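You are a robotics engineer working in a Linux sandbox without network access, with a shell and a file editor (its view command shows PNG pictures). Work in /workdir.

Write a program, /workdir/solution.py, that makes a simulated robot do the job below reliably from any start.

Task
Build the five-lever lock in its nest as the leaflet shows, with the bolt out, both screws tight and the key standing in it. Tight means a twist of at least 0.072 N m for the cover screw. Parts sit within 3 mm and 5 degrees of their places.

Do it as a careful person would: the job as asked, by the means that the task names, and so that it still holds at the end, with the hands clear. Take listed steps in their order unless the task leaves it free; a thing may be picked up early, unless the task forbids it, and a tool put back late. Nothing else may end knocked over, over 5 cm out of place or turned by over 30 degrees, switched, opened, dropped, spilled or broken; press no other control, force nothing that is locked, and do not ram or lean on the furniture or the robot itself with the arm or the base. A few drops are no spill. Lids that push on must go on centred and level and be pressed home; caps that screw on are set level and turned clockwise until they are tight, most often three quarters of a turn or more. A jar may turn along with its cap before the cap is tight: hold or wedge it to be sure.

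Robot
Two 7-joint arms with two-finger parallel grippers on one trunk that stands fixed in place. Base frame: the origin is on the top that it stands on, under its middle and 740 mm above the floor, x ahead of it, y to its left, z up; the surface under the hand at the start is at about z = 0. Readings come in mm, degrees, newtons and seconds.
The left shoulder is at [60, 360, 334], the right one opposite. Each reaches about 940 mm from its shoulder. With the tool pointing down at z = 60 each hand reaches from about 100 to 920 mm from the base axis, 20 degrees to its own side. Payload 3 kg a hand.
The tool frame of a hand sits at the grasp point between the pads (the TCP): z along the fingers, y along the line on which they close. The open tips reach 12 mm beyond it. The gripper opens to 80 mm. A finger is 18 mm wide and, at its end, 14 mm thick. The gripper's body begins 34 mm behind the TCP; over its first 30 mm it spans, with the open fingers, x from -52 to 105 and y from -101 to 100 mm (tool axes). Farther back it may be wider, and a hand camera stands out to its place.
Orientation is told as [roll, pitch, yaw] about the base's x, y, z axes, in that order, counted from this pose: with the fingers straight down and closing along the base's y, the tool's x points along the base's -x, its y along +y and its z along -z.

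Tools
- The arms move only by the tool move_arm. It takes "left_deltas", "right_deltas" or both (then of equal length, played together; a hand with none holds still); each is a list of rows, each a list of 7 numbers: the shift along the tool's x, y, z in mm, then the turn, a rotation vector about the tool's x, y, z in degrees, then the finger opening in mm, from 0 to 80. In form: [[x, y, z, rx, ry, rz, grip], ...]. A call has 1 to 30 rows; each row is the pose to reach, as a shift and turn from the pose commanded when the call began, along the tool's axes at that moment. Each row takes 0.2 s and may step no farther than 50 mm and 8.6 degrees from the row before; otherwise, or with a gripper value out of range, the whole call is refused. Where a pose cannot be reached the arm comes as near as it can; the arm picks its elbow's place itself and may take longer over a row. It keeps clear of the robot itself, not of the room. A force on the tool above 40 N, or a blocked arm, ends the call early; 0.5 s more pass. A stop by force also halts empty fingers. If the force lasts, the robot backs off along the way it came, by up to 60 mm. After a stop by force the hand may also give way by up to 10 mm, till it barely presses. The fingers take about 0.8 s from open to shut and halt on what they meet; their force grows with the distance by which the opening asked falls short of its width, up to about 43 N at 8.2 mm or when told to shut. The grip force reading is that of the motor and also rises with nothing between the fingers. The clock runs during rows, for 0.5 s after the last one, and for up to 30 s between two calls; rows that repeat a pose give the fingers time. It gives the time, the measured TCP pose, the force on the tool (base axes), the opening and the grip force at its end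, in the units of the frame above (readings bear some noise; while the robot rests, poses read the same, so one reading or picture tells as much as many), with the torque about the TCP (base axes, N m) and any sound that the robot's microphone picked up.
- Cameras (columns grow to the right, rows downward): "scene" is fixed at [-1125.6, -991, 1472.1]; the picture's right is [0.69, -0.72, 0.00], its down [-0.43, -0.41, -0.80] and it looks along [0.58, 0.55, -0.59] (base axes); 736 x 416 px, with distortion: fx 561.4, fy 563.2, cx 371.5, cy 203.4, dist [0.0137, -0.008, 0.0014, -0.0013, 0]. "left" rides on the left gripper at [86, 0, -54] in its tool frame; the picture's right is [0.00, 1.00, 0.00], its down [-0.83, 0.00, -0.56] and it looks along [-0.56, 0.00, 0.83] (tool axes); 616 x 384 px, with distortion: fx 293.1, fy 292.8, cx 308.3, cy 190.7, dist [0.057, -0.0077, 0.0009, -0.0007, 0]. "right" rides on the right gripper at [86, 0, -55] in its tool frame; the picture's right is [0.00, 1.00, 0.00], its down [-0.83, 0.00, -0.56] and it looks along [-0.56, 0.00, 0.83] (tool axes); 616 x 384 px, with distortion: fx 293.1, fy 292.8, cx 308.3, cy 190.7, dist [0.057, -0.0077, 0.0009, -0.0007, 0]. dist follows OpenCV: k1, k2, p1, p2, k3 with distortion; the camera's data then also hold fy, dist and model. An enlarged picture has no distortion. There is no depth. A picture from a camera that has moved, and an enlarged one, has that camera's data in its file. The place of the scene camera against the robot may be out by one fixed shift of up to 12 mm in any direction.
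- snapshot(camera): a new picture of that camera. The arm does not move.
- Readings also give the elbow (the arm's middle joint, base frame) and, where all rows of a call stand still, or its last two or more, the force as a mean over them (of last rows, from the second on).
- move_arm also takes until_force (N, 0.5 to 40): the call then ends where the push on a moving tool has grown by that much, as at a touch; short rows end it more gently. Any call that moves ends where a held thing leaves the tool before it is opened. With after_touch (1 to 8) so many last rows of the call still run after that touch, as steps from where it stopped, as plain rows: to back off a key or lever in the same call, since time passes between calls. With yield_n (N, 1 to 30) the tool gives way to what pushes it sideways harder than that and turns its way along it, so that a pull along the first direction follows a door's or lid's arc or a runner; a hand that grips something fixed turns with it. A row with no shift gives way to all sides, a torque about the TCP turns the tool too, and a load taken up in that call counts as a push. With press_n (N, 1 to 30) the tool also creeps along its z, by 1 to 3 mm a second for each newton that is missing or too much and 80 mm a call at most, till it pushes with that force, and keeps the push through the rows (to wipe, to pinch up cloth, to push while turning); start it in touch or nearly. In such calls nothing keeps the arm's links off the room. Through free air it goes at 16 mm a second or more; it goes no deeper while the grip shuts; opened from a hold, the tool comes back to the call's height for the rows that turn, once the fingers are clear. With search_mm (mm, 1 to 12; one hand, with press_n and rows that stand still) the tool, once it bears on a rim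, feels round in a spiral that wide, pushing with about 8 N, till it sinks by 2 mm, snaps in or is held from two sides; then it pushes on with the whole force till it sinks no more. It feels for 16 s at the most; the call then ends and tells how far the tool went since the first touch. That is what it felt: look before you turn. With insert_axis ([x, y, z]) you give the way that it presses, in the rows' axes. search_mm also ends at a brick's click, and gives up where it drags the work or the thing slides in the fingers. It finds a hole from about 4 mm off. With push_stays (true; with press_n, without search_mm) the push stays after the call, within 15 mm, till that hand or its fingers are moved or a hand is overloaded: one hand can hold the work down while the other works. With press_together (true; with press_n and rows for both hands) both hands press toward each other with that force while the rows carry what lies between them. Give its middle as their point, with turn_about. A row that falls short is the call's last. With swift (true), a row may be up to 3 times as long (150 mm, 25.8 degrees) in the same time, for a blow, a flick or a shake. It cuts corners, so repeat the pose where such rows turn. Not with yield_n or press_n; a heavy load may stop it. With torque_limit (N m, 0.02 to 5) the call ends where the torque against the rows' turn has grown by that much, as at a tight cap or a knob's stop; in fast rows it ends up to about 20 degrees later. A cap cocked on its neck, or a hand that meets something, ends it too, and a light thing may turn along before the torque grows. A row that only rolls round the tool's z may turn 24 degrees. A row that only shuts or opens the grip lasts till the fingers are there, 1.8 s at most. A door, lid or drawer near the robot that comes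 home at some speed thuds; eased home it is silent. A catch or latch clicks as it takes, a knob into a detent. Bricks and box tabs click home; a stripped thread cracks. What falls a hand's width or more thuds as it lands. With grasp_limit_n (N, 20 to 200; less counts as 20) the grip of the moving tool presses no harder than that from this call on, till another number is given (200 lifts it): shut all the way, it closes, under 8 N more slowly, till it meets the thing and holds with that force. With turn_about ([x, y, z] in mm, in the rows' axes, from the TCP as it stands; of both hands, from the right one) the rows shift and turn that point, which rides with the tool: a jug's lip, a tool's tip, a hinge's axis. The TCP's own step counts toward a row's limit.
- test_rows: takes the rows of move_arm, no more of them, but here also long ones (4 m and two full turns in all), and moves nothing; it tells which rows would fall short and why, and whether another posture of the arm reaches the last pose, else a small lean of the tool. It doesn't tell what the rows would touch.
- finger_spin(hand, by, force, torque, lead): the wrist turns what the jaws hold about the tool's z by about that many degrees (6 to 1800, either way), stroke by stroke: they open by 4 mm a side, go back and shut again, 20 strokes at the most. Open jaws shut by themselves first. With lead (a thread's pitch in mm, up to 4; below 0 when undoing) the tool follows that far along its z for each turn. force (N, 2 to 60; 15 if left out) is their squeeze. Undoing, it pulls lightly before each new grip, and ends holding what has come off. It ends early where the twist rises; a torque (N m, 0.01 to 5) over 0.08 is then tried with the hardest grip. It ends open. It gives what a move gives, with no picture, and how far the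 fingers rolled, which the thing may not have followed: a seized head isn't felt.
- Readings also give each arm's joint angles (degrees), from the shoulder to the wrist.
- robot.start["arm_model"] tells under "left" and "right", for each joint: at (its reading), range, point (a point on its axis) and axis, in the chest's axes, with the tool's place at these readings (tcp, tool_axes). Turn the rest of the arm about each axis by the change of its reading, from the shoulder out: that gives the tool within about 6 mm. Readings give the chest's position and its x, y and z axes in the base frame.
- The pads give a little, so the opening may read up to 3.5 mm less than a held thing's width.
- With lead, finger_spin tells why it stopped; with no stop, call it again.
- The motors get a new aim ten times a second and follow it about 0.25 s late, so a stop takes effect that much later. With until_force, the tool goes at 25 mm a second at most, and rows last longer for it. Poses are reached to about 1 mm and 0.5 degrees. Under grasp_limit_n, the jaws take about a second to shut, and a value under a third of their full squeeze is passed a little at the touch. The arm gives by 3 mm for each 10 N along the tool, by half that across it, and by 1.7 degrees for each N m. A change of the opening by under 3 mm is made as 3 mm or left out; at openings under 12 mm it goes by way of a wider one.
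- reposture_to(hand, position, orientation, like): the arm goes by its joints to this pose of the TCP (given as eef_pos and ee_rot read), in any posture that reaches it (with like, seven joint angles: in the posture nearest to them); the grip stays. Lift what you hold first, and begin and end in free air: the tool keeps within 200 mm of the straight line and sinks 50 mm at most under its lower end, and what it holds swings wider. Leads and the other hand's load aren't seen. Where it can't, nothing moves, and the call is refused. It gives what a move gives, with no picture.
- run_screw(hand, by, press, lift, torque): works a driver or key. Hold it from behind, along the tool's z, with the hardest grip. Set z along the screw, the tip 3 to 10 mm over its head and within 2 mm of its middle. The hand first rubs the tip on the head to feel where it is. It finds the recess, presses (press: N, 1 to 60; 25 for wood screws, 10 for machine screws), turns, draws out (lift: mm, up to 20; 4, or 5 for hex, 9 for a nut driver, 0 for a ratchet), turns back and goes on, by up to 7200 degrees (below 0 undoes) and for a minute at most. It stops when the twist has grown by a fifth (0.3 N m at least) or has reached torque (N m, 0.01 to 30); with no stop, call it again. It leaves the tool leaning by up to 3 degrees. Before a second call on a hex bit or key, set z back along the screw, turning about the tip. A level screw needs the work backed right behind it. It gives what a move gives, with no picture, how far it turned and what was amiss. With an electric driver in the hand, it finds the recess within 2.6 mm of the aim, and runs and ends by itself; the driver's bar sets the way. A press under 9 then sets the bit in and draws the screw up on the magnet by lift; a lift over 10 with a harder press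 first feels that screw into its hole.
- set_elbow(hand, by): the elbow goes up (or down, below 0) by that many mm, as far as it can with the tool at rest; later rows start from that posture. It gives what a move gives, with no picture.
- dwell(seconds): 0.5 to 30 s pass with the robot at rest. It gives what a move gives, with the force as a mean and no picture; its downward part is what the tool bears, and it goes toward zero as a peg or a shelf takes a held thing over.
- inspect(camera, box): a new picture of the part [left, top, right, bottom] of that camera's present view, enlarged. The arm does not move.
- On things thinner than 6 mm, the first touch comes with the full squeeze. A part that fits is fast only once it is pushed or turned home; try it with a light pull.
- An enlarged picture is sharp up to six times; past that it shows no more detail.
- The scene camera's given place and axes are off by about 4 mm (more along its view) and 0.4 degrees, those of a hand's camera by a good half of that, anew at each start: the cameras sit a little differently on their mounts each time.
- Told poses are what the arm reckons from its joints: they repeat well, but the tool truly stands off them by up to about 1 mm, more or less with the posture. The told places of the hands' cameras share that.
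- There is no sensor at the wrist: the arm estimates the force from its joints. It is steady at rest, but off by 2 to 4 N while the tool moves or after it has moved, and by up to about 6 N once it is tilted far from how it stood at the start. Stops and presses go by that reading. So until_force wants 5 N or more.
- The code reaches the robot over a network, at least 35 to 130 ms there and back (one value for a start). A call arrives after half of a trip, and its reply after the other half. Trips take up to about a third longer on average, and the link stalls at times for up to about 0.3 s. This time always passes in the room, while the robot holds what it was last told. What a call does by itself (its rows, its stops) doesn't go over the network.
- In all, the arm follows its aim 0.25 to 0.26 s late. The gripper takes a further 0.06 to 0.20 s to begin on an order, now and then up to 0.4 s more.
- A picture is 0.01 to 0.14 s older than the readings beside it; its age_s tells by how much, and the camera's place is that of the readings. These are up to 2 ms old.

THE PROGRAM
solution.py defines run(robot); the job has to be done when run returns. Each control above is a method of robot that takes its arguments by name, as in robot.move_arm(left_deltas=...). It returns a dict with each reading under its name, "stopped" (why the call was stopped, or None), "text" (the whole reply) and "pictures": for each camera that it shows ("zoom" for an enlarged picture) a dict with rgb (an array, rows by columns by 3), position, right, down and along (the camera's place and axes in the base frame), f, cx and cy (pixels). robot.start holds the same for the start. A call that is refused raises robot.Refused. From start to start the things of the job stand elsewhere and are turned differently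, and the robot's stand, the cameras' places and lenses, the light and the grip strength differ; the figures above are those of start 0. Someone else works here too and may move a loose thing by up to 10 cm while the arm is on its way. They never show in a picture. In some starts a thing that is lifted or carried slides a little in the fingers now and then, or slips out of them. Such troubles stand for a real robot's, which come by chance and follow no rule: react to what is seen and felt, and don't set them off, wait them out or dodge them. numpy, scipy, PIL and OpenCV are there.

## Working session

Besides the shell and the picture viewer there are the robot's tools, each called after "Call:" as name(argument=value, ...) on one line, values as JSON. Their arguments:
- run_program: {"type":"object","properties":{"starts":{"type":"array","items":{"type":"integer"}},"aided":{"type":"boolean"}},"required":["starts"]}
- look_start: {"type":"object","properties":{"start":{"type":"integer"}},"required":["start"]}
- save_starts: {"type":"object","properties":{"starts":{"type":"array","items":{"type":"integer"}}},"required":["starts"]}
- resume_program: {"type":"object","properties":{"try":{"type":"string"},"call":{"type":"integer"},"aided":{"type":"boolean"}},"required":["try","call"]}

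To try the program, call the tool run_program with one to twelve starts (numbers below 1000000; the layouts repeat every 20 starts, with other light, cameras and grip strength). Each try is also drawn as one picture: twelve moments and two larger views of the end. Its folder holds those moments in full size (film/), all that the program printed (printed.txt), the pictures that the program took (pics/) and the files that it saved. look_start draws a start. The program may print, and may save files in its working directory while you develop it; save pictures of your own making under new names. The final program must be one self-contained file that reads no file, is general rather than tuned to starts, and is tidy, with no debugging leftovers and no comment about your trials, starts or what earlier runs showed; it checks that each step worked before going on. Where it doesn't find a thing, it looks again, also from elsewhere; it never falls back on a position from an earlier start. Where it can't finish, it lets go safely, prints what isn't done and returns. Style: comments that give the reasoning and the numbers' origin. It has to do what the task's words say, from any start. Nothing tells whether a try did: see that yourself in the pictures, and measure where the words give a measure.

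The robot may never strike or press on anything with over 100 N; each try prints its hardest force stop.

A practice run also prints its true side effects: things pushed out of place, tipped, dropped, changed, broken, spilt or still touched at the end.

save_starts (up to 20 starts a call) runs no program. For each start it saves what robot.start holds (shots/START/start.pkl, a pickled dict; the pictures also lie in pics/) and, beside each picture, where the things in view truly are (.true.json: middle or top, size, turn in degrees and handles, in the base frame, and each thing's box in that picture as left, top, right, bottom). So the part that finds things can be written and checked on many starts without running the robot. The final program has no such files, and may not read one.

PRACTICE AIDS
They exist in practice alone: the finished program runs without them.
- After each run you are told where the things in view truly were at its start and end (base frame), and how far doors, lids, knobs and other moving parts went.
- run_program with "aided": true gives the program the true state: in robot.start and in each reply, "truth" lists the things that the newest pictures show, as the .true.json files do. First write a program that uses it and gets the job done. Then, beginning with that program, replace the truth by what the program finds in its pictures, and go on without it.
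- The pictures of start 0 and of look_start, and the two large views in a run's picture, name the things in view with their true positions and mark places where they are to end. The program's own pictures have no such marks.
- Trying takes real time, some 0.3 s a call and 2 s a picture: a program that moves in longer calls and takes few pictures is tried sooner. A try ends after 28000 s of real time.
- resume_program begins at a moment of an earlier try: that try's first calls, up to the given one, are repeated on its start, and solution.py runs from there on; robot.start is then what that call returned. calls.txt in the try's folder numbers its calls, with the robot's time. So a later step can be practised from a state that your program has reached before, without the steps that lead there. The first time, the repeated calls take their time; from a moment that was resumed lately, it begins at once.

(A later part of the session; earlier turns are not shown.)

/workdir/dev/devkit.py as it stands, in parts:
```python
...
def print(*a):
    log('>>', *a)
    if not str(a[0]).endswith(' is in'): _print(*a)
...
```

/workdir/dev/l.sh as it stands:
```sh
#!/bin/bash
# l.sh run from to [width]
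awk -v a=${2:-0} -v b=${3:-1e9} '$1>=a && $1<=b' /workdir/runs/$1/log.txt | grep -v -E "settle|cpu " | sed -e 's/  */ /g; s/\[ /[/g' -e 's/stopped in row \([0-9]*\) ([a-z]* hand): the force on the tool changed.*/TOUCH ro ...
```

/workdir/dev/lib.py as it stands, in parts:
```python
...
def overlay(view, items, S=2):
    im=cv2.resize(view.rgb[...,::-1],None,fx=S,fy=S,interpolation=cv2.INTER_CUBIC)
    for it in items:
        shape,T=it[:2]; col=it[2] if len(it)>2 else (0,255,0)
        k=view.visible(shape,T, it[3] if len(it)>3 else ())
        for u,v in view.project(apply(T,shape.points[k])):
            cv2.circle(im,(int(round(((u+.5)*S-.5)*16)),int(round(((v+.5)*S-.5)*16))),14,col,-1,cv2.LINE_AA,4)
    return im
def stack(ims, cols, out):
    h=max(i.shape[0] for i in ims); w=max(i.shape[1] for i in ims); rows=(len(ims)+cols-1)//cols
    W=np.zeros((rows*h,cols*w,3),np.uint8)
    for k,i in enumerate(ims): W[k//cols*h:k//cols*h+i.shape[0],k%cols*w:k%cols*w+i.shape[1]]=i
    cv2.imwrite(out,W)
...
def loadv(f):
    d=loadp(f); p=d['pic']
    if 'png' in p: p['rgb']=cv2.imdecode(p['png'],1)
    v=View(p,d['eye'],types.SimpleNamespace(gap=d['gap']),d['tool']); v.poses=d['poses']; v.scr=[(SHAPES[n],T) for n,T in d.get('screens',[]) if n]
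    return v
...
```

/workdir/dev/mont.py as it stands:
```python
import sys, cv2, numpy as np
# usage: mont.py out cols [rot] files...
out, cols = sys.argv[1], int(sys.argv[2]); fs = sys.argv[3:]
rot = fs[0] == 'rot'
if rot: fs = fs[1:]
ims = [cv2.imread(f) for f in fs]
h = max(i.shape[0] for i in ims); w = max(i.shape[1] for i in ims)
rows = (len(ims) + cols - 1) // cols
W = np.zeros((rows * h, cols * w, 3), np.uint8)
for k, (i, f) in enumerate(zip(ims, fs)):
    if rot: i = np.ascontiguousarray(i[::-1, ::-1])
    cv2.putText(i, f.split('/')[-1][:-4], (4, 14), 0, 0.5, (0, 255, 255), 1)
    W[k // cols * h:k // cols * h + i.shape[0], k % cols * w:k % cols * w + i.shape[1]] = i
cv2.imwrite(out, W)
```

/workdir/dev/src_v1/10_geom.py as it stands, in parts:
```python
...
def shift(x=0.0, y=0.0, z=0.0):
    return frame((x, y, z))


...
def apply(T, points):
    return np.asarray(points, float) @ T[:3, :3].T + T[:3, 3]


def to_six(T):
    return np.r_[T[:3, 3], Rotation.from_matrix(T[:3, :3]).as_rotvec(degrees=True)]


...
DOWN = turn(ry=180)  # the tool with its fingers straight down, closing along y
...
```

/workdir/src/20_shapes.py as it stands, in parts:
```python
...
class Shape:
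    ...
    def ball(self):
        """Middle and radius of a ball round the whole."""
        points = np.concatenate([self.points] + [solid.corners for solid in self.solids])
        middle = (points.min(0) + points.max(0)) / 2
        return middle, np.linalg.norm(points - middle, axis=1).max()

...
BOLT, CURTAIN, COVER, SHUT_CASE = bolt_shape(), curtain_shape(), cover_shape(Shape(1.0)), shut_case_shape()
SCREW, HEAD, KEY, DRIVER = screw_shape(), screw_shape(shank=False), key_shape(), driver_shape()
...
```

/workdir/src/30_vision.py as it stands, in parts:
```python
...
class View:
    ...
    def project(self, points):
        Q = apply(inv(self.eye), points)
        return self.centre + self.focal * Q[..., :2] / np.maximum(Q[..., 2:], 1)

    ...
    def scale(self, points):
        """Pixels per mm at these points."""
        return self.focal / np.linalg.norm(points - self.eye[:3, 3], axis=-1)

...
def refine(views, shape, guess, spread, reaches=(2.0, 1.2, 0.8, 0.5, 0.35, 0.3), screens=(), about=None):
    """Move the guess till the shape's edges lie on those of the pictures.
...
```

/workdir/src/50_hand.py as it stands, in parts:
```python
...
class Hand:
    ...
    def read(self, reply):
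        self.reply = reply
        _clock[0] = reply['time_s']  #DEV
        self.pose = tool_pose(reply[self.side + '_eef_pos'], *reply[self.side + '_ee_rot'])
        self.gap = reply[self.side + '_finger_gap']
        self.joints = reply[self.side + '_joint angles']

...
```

```bash
cd /workdir/runs/041_start25; python3 ../../dev/mont.py /tmp/m.png 2 016_case.jpg 018_case.jpg 026_case.jpg 028_case.jpg
```

```text
(no output)
```

View /tmp/m.png

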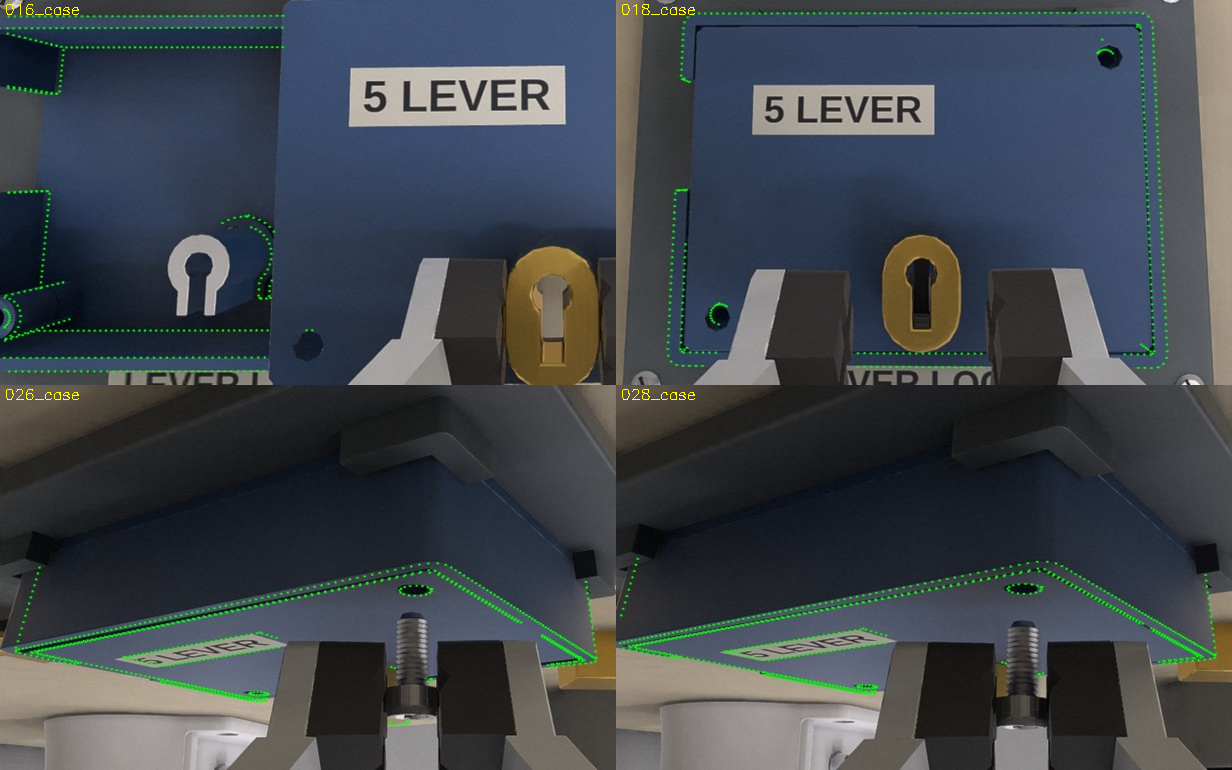

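```bash
cd /workdir/runs/041_start25; ../../dev/l.sh 041_start25 260 330 170 | grep -v -E "survey|spots|elbow|plan|stroke"; python3 ../../dev/mont.py /tmp/m.png 3 025_*.jpg 027_*.jpg 030_*.jpg 032_*.jpg 033_*.jpg 034_*.jpg
```

```text
 260.9 ! left [399.2 -51.8 114. ] miss [5.12 -1.12 2.1 ] F [0.5, 2.6, -1.8] gap 23.6 0.2 q [33 43 16 90 4 93 18] []
 262.1 035_screw_1 q 0.79 [336.64 -52.52 38.36 2.33 5.16 -48.67] score 0.65
 263.8 036_screw_1_stereo q 0.79 [337.76 -53.31 44.74 2.45 7.37 -47.72] TILTED (flat 0.35)
 269.9 grip short 0.1 off [0.14 -0.32 0.07] left [339.8 -55.8 56.9] miss [-0.33 -0.11 -0.08] F [2.9, 0.9, -1.0] gap 7.7 16.9 q [39 49 18 92 -5 92 12] []
 270.6 ! left [339.8 -56.3 68.2] miss [-0.33 -0.61 -11.08] F [1.4, 0.5, -2.9] gap 0.0 26.6 q [39 47 18 92 -5 92 12] ['stopped in row 2 (left hand): the held thing left th
 270.6 >> the screw 1 slipped out of the fingers
 276.5 038_screw_1 q 0.73 [334.43 -53.93 38.17 1.53 3.37 -85.18] score 0.63
 279.6 039_screw_1_stereo q 0.65 [334.28 -53.88 38.59 -0.81 7.18 -84.52] TILTED (flat 0.31)
 284.6 040_screw_1 q 0.83 [334.64 -53.01 39.29 -1.28 6.73 -75.52] score 0.67
 286.1 041_screw_1_stereo q 0.81 [334.42 -52.96 39.92 -0.64 11.7 -75.88] TILTED (flat 0.37)
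 292.3 grip short -0.7 off [-0.27 0.48 0.71] left [337. -55.4 51.2] miss [0.29 0.45 -0.6 ] F [2.2, 0.6, -0.8] gap 8.0 29.9 q [43 49 19 92 -19 93 -7] []
 295.6 042_screw_1_held q 0.84 [331.76 -47.2 51.66 23.62 19.7 -88.87] change [-0.89 0.22 -0.33 -2.34 27.1 1.65] slid q 0.84 [-0.89 0.22 -0.33 -2.34 27.1 1.65]
 295.6 043_case q 0.89 [302.57 -0.28 0.89 0.2 -0.31 -89.87] change [-0.77 2.07 0.47 0.17 -0.37 -0.05]
 300.5 seat lowered off [0.2 -0.07 0.1 ] None
 303.4 044_case q 0.95 [302.54 -0.27 0.37 0.34 -0.51 -89.79] change [-0.01 -0.03 -0.52 0.22 -0.04 0.07]
 303.4 045_screw_1 q 0.94 [333.68 -47.43 37.89 0.3 0.72 -92.35] score 0.65
 303.4 placed screw 1 off [0.33 0.28 -0.26 -0.81 0.74 -2.56]
 305.7 tighten left yaw -15.000000000000002 swing 167 cost 0.09151714183233352
 310.2 046_case q 0.85 [302.33 -1.08 0.5 0.25 -0.29 -89.8 ] change [0.81 -0.21 0.13 -0.2 0.08 -0.01]
 310.2 047_head q 0.91 [333.23 -48.25 38.11 -0.25 0.23 -89.8 ] off [0.29 -0.04 5. -0.65 0.01 0. ]
```

View /tmp/m.png

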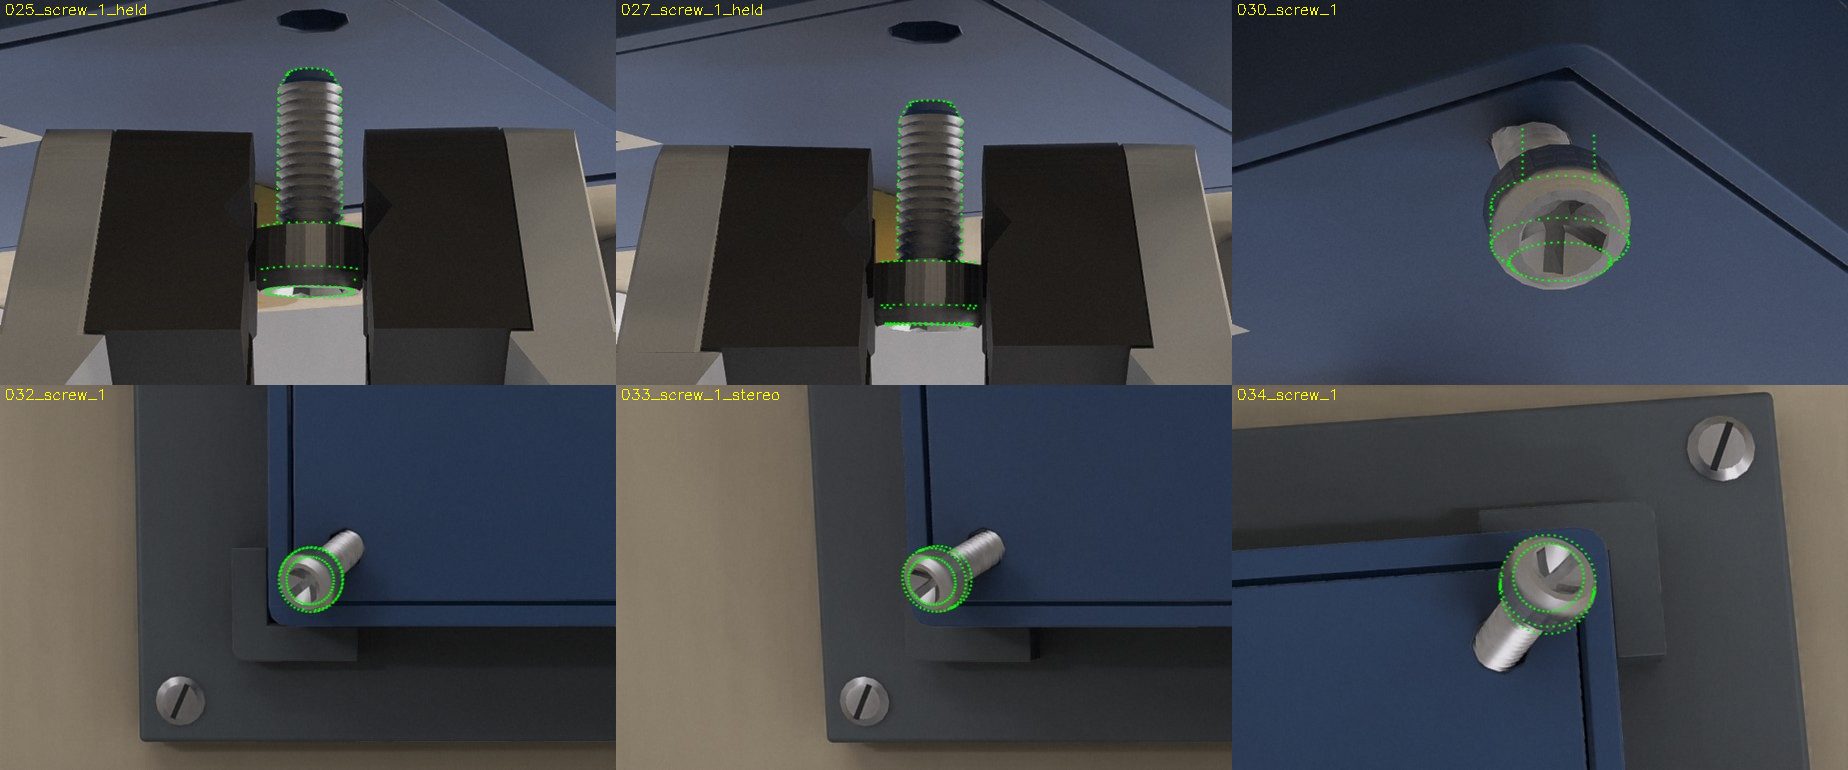

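```bash
cd /workdir; export OPENBLAS_NUM_THREADS=1; cat > dev/t7.py <<'EOF'
exec(open('/workdir/dev/lib.py').read())
ims=[]
for n in ('026','028'):
    v=loadv(f'/workdir/runs/041_start25/{n}_case.pkl'); T0=v.poses[0][1]
    print(n,'eye',v.eye[:3,3], 'tool', to_six(v.tool@DOWN))
    for dx in (-2,0,2,4,6,8):
        ray=(apply(T0,(47,31,32))-v.eye[:3,3]); ray/=np.linalg.norm(ray)
        T=shift(*(-dx*ray))@T0
        f=refine([v],SHUT_CASE,T,(1, 1, 0.6, 0.2, 0.2, 0.5),(1.2, 0.8, 0.5, 0.35, 0.3),v.scr)
        print(dx,to_six(f.pose),'%.2f'%f.quality, 'hole',apply(f.pose,(47,31,32.4)))
    ims.append(overlay(v,[(SHUT_CASE,T0,(0,255,0),v.scr),(SHUT_CASE,f.pose,(0,0,255),v.scr)],2))
stack(ims,1,'/tmp/m.png')
EOF
python3 dev/t7.py
```

```text
026 eye [ 424.62 -104.51   67.94] tool [339.45 -53.74  57.26  34.92  -9.98 146.08]
-2 [297.04  -0.79   0.08   0.12   0.5  -89.59] 0.62 hole [328.51 -47.79  32.02]
0 [297.76  -1.04   0.27   0.2    0.42 -89.64] 0.62 hole [329.14 -48.07  32.27]
2 [299.51  -1.56   0.86   0.35   0.44 -89.9 ] 0.66 hole [330.62 -48.79  32.81]
4 [300.89  -2.23   1.23   0.46   0.25 -89.85] 0.67 hole [331.94 -49.4   33.33]
6 [301.69  -2.81   1.46   0.45   0.11 -89.77] 0.65 hole [332.75 -49.89  33.69]
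8 [302.82  -3.57   1.94   0.36   0.09 -89.66] 0.58 hole [334.   -50.54  34.2 ]
028 eye [ 422.45 -103.91   64.59] tool [337.65 -52.13  56.18  36.33 -11.09 145.26]
-2 [300.09  -1.51   0.4    0.28   0.11 -89.76] 0.77 hole [331.23 -48.52  32.66]
0 [300.32  -1.63   0.48   0.26   0.09 -89.78] 0.77 hole [331.44 -48.64  32.75]
2 [301.51  -2.08   0.97   0.25   0.23 -90.  ] 0.83 hole [332.5  -49.25  33.13]
4 [303.01  -3.22   1.42   0.19   0.05 -89.61] 0.82 hole [334.28 -50.09  33.74]
6 [303.68  -3.71   1.6    0.18  -0.05 -89.54] 0.81 hole [334.97 -50.51  34.01]
8 [304.72  -4.19   1.86   0.25  -0.17 -89.58] 0.79 hole [335.92 -50.99  34.36]
```

View /tmp/m.png

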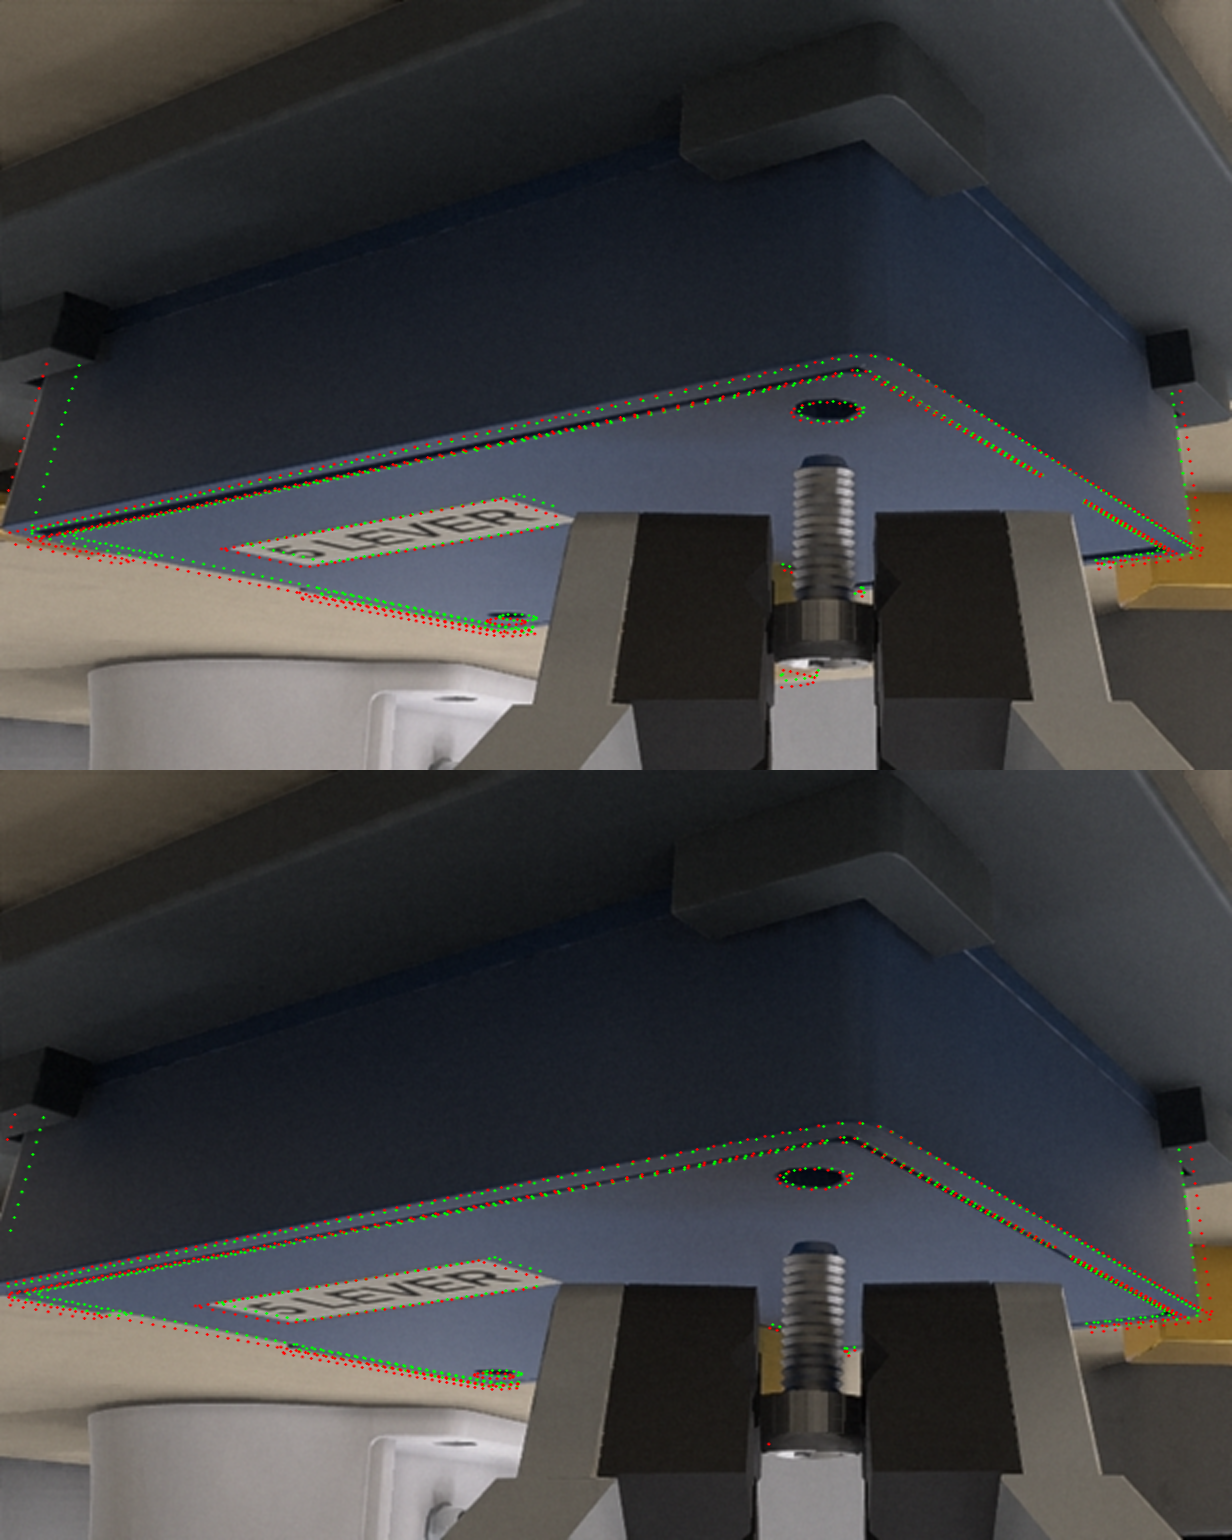

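```bash
cd /workdir/runs/041_start22; ../../dev/l.sh 041_start22 0 2000 150 | grep -E "screw|spots" | grep -v plan | head -40; ls *screw*.jpg | head -30
```

```text
 10.3 survey screwdriver [544.99 -247.98 6.48 -92.59 45.93 97.84] merit 1.05 q 0.54
 10.3 spots 0.26(377,-333) 0.24(273,-405)
 10.3 004_screw_1 q 0.56 [378.41 -334.03 4.44 65.7 55.62 -82.54] score 0.37
 10.3 spots 0.24(273,-405)
 10.3 005_screw_2 q 0.69 [273.68 -403.14 4.5 62.63 57.67 -78.74] score 0.45
 118.6 ===== screw 1 t 118.6
 118.6 >> no hand can grasp the screw 1
 147.5 spots 0.17(378,-333)
 147.5 024_screw_1 q 0.59 [380.14 -332.95 4.14 71.26 69.69 -72.51] score 0.33
 147.5 spots 0.26(378,-334)
 153.0 026_screw_1_stereo q 0.51 [380.13 -332.97 5.19 71.7 67.62 -71.47] TILTED (flat 0.43)
 165.0 027_screw_1 q 0.54 [379.68 -335.89 4.63 75.88 65.08 -75.55] score 0.27
 165.0 >> the screw 1 needs another grasp
 168.6 >> no hand can grasp the screw 1
 188.3 spots 0.17(378,-333)
 188.3 029_screw_1 q 0.59 [379.92 -332.72 3.57 72.75 67.52 -72.28] score 0.34
 188.3 spots 0.27(378,-334)
 188.3 031_screw_1 q 0.60 [381.39 -430.29 10.5 -49.6 95.63 38.84] score 0.47
 188.3 032_screw_1 q 0.52 [408.68 -447.49 34.59 30.37 95.75 -26.3 ] score 0.37
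 196.8 033_screw_1_stereo q 0.28 [381.13 -436.15 -4.84 -50.23 95.56 39.33] TILTED (flat 0.15)
 196.8 034_screw_1_stereo q 0.53 [379.97 -332.84 6.7 72.17 69.11 -72.83] TILTED (flat 0.47)
 209.9 035_screw_1 q 0.58 [379.78 -334.46 5.86 76.81 65.78 -75.01] score 0.24
 209.9 >> the screw 1 needs another grasp
 213.4 >> no hand can grasp the screw 1
 233.9 spots 0.19(378,-333)
 233.9 037_screw_1 q 0.58 [380.31 -333.27 3.11 72.61 67.64 -71.62] score 0.36
 233.9 spots 0.28(378,-333)
 239.3 039_screw_1_stereo q 0.50 [380.24 -333.26 -1.74 70.73 68.66 -73.71] TILTED (flat 0.44)
 242.0 spots 0.27(378,-334) 0.12(380,-430) 0.12(267,-414)
 242.0 041_screw_1 q 0.55 [380.12 -332.9 3.61 78.67 65.5 -71.31] score 0.34
 242.0 042_screw_1 q 0.46 [383.46 -427.11 26.07 -43.63 93.23 37.32] score 0.56
 242.0 043_screw_1 q 0.41 [410.67 -454.21 34.59 -32.9 44.46 67.15] score 0.34
 250.1 044_screw_1_stereo q 0.46 [379.5 -332.21 -7.26 76.97 67.62 -73.33] TILTED (flat 0.40)
 250.1 045_screw_1_stereo q 0.41 [381.48 -434.2 -1.4 -45.89 95.05 38.52] TILTED (flat 0.25)
 250.1 046_screw_1_stereo q 0.26 [410.95 -456.9 26.96 -32.93 45.05 67.34] TILTED (flat 0.20)
 255.0 spots 
 255.0 048_screw_1 q 0.45 [271.76 -346.6 16.46 10.27 -7.12 -107.66] score 0.38
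 259.5 049_screw_1_stereo q 0.05 [275.05 -348.22 -5.36 76.15 47.36 -95.73] flat
 264.1 spots 
 264.1 051_screw_1 q 0.31 [491.85 -168.95 7.64 -176.6 -14.57 4.45] score 0.29
004_screw_1.jpg
005_screw_2.jpg
023_round_screw_1.jpg
024_screw_1.jpg
025_round_screw_1.jpg
026_screw_1_stereo.jpg
027_screw_1.jpg
028_round_screw_1.jpg
029_screw_1.jpg
030_round_screw_1.jpg
031_screw_1.jpg
032_screw_1.jpg
033_screw_1_stereo.jpg
034_screw_1_stereo.jpg
035_screw_1.jpg
036_round_screw_1.jpg
037_screw_1.jpg
038_round_screw_1.jpg
039_screw_1_stereo.jpg
040_round_screw_1.jpg
041_screw_1.jpg
042_screw_1.jpg
043_screw_1.jpg
044_screw_1_stereo.jpg
045_screw_1_stereo.jpg
046_screw_1_stereo.jpg
047_round_screw_1.jpg
048_screw_1.jpg
049_screw_1_stereo.jpg
050_round_screw_1.jpg
```

```bash
cd /workdir; export OPENBLAS_NUM_THREADS=1; cat > dev/t8.py <<'EOF'
exec(open('/workdir/dev/lib.py').read())
fs=[f'/workdir/runs/041_start22/{n}.pkl' for n in ('024_screw_1','026_screw_1_stereo','027_screw_1','035_screw_1')]+[f'/workdir/runs/041_start25/{n}.pkl' for n in ('020_screw_1','023_screw_1','024_screw_1_stereo')]+[f'/workdir/runs/041_start37/{n}.pkl' for n in ('025_screw_1',)]
ims=[]
for f in fs:
    v=loadv(f); T=v.poses[0][1]; c=v.project(apply(T,SCREW.ball[0])); s=v.scale(T[:3,3]); r=int(13*s)
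    S=2
    for im in (cv2.resize(v.rgb[...,::-1],None,fx=S,fy=S,interpolation=cv2.INTER_CUBIC),overlay(v,[(SCREW,T)],S)):
        im=cv2.getRectSubPix(im,(2*r*S,2*r*S),tuple((c+.5)*S)); ims.append(cv2.resize(im,(380,380),interpolation=cv2.INTER_AREA))
stack(ims,4,'/tmp/m.png')
EOF
python3 dev/t8.py
```

```text
(no output)
```

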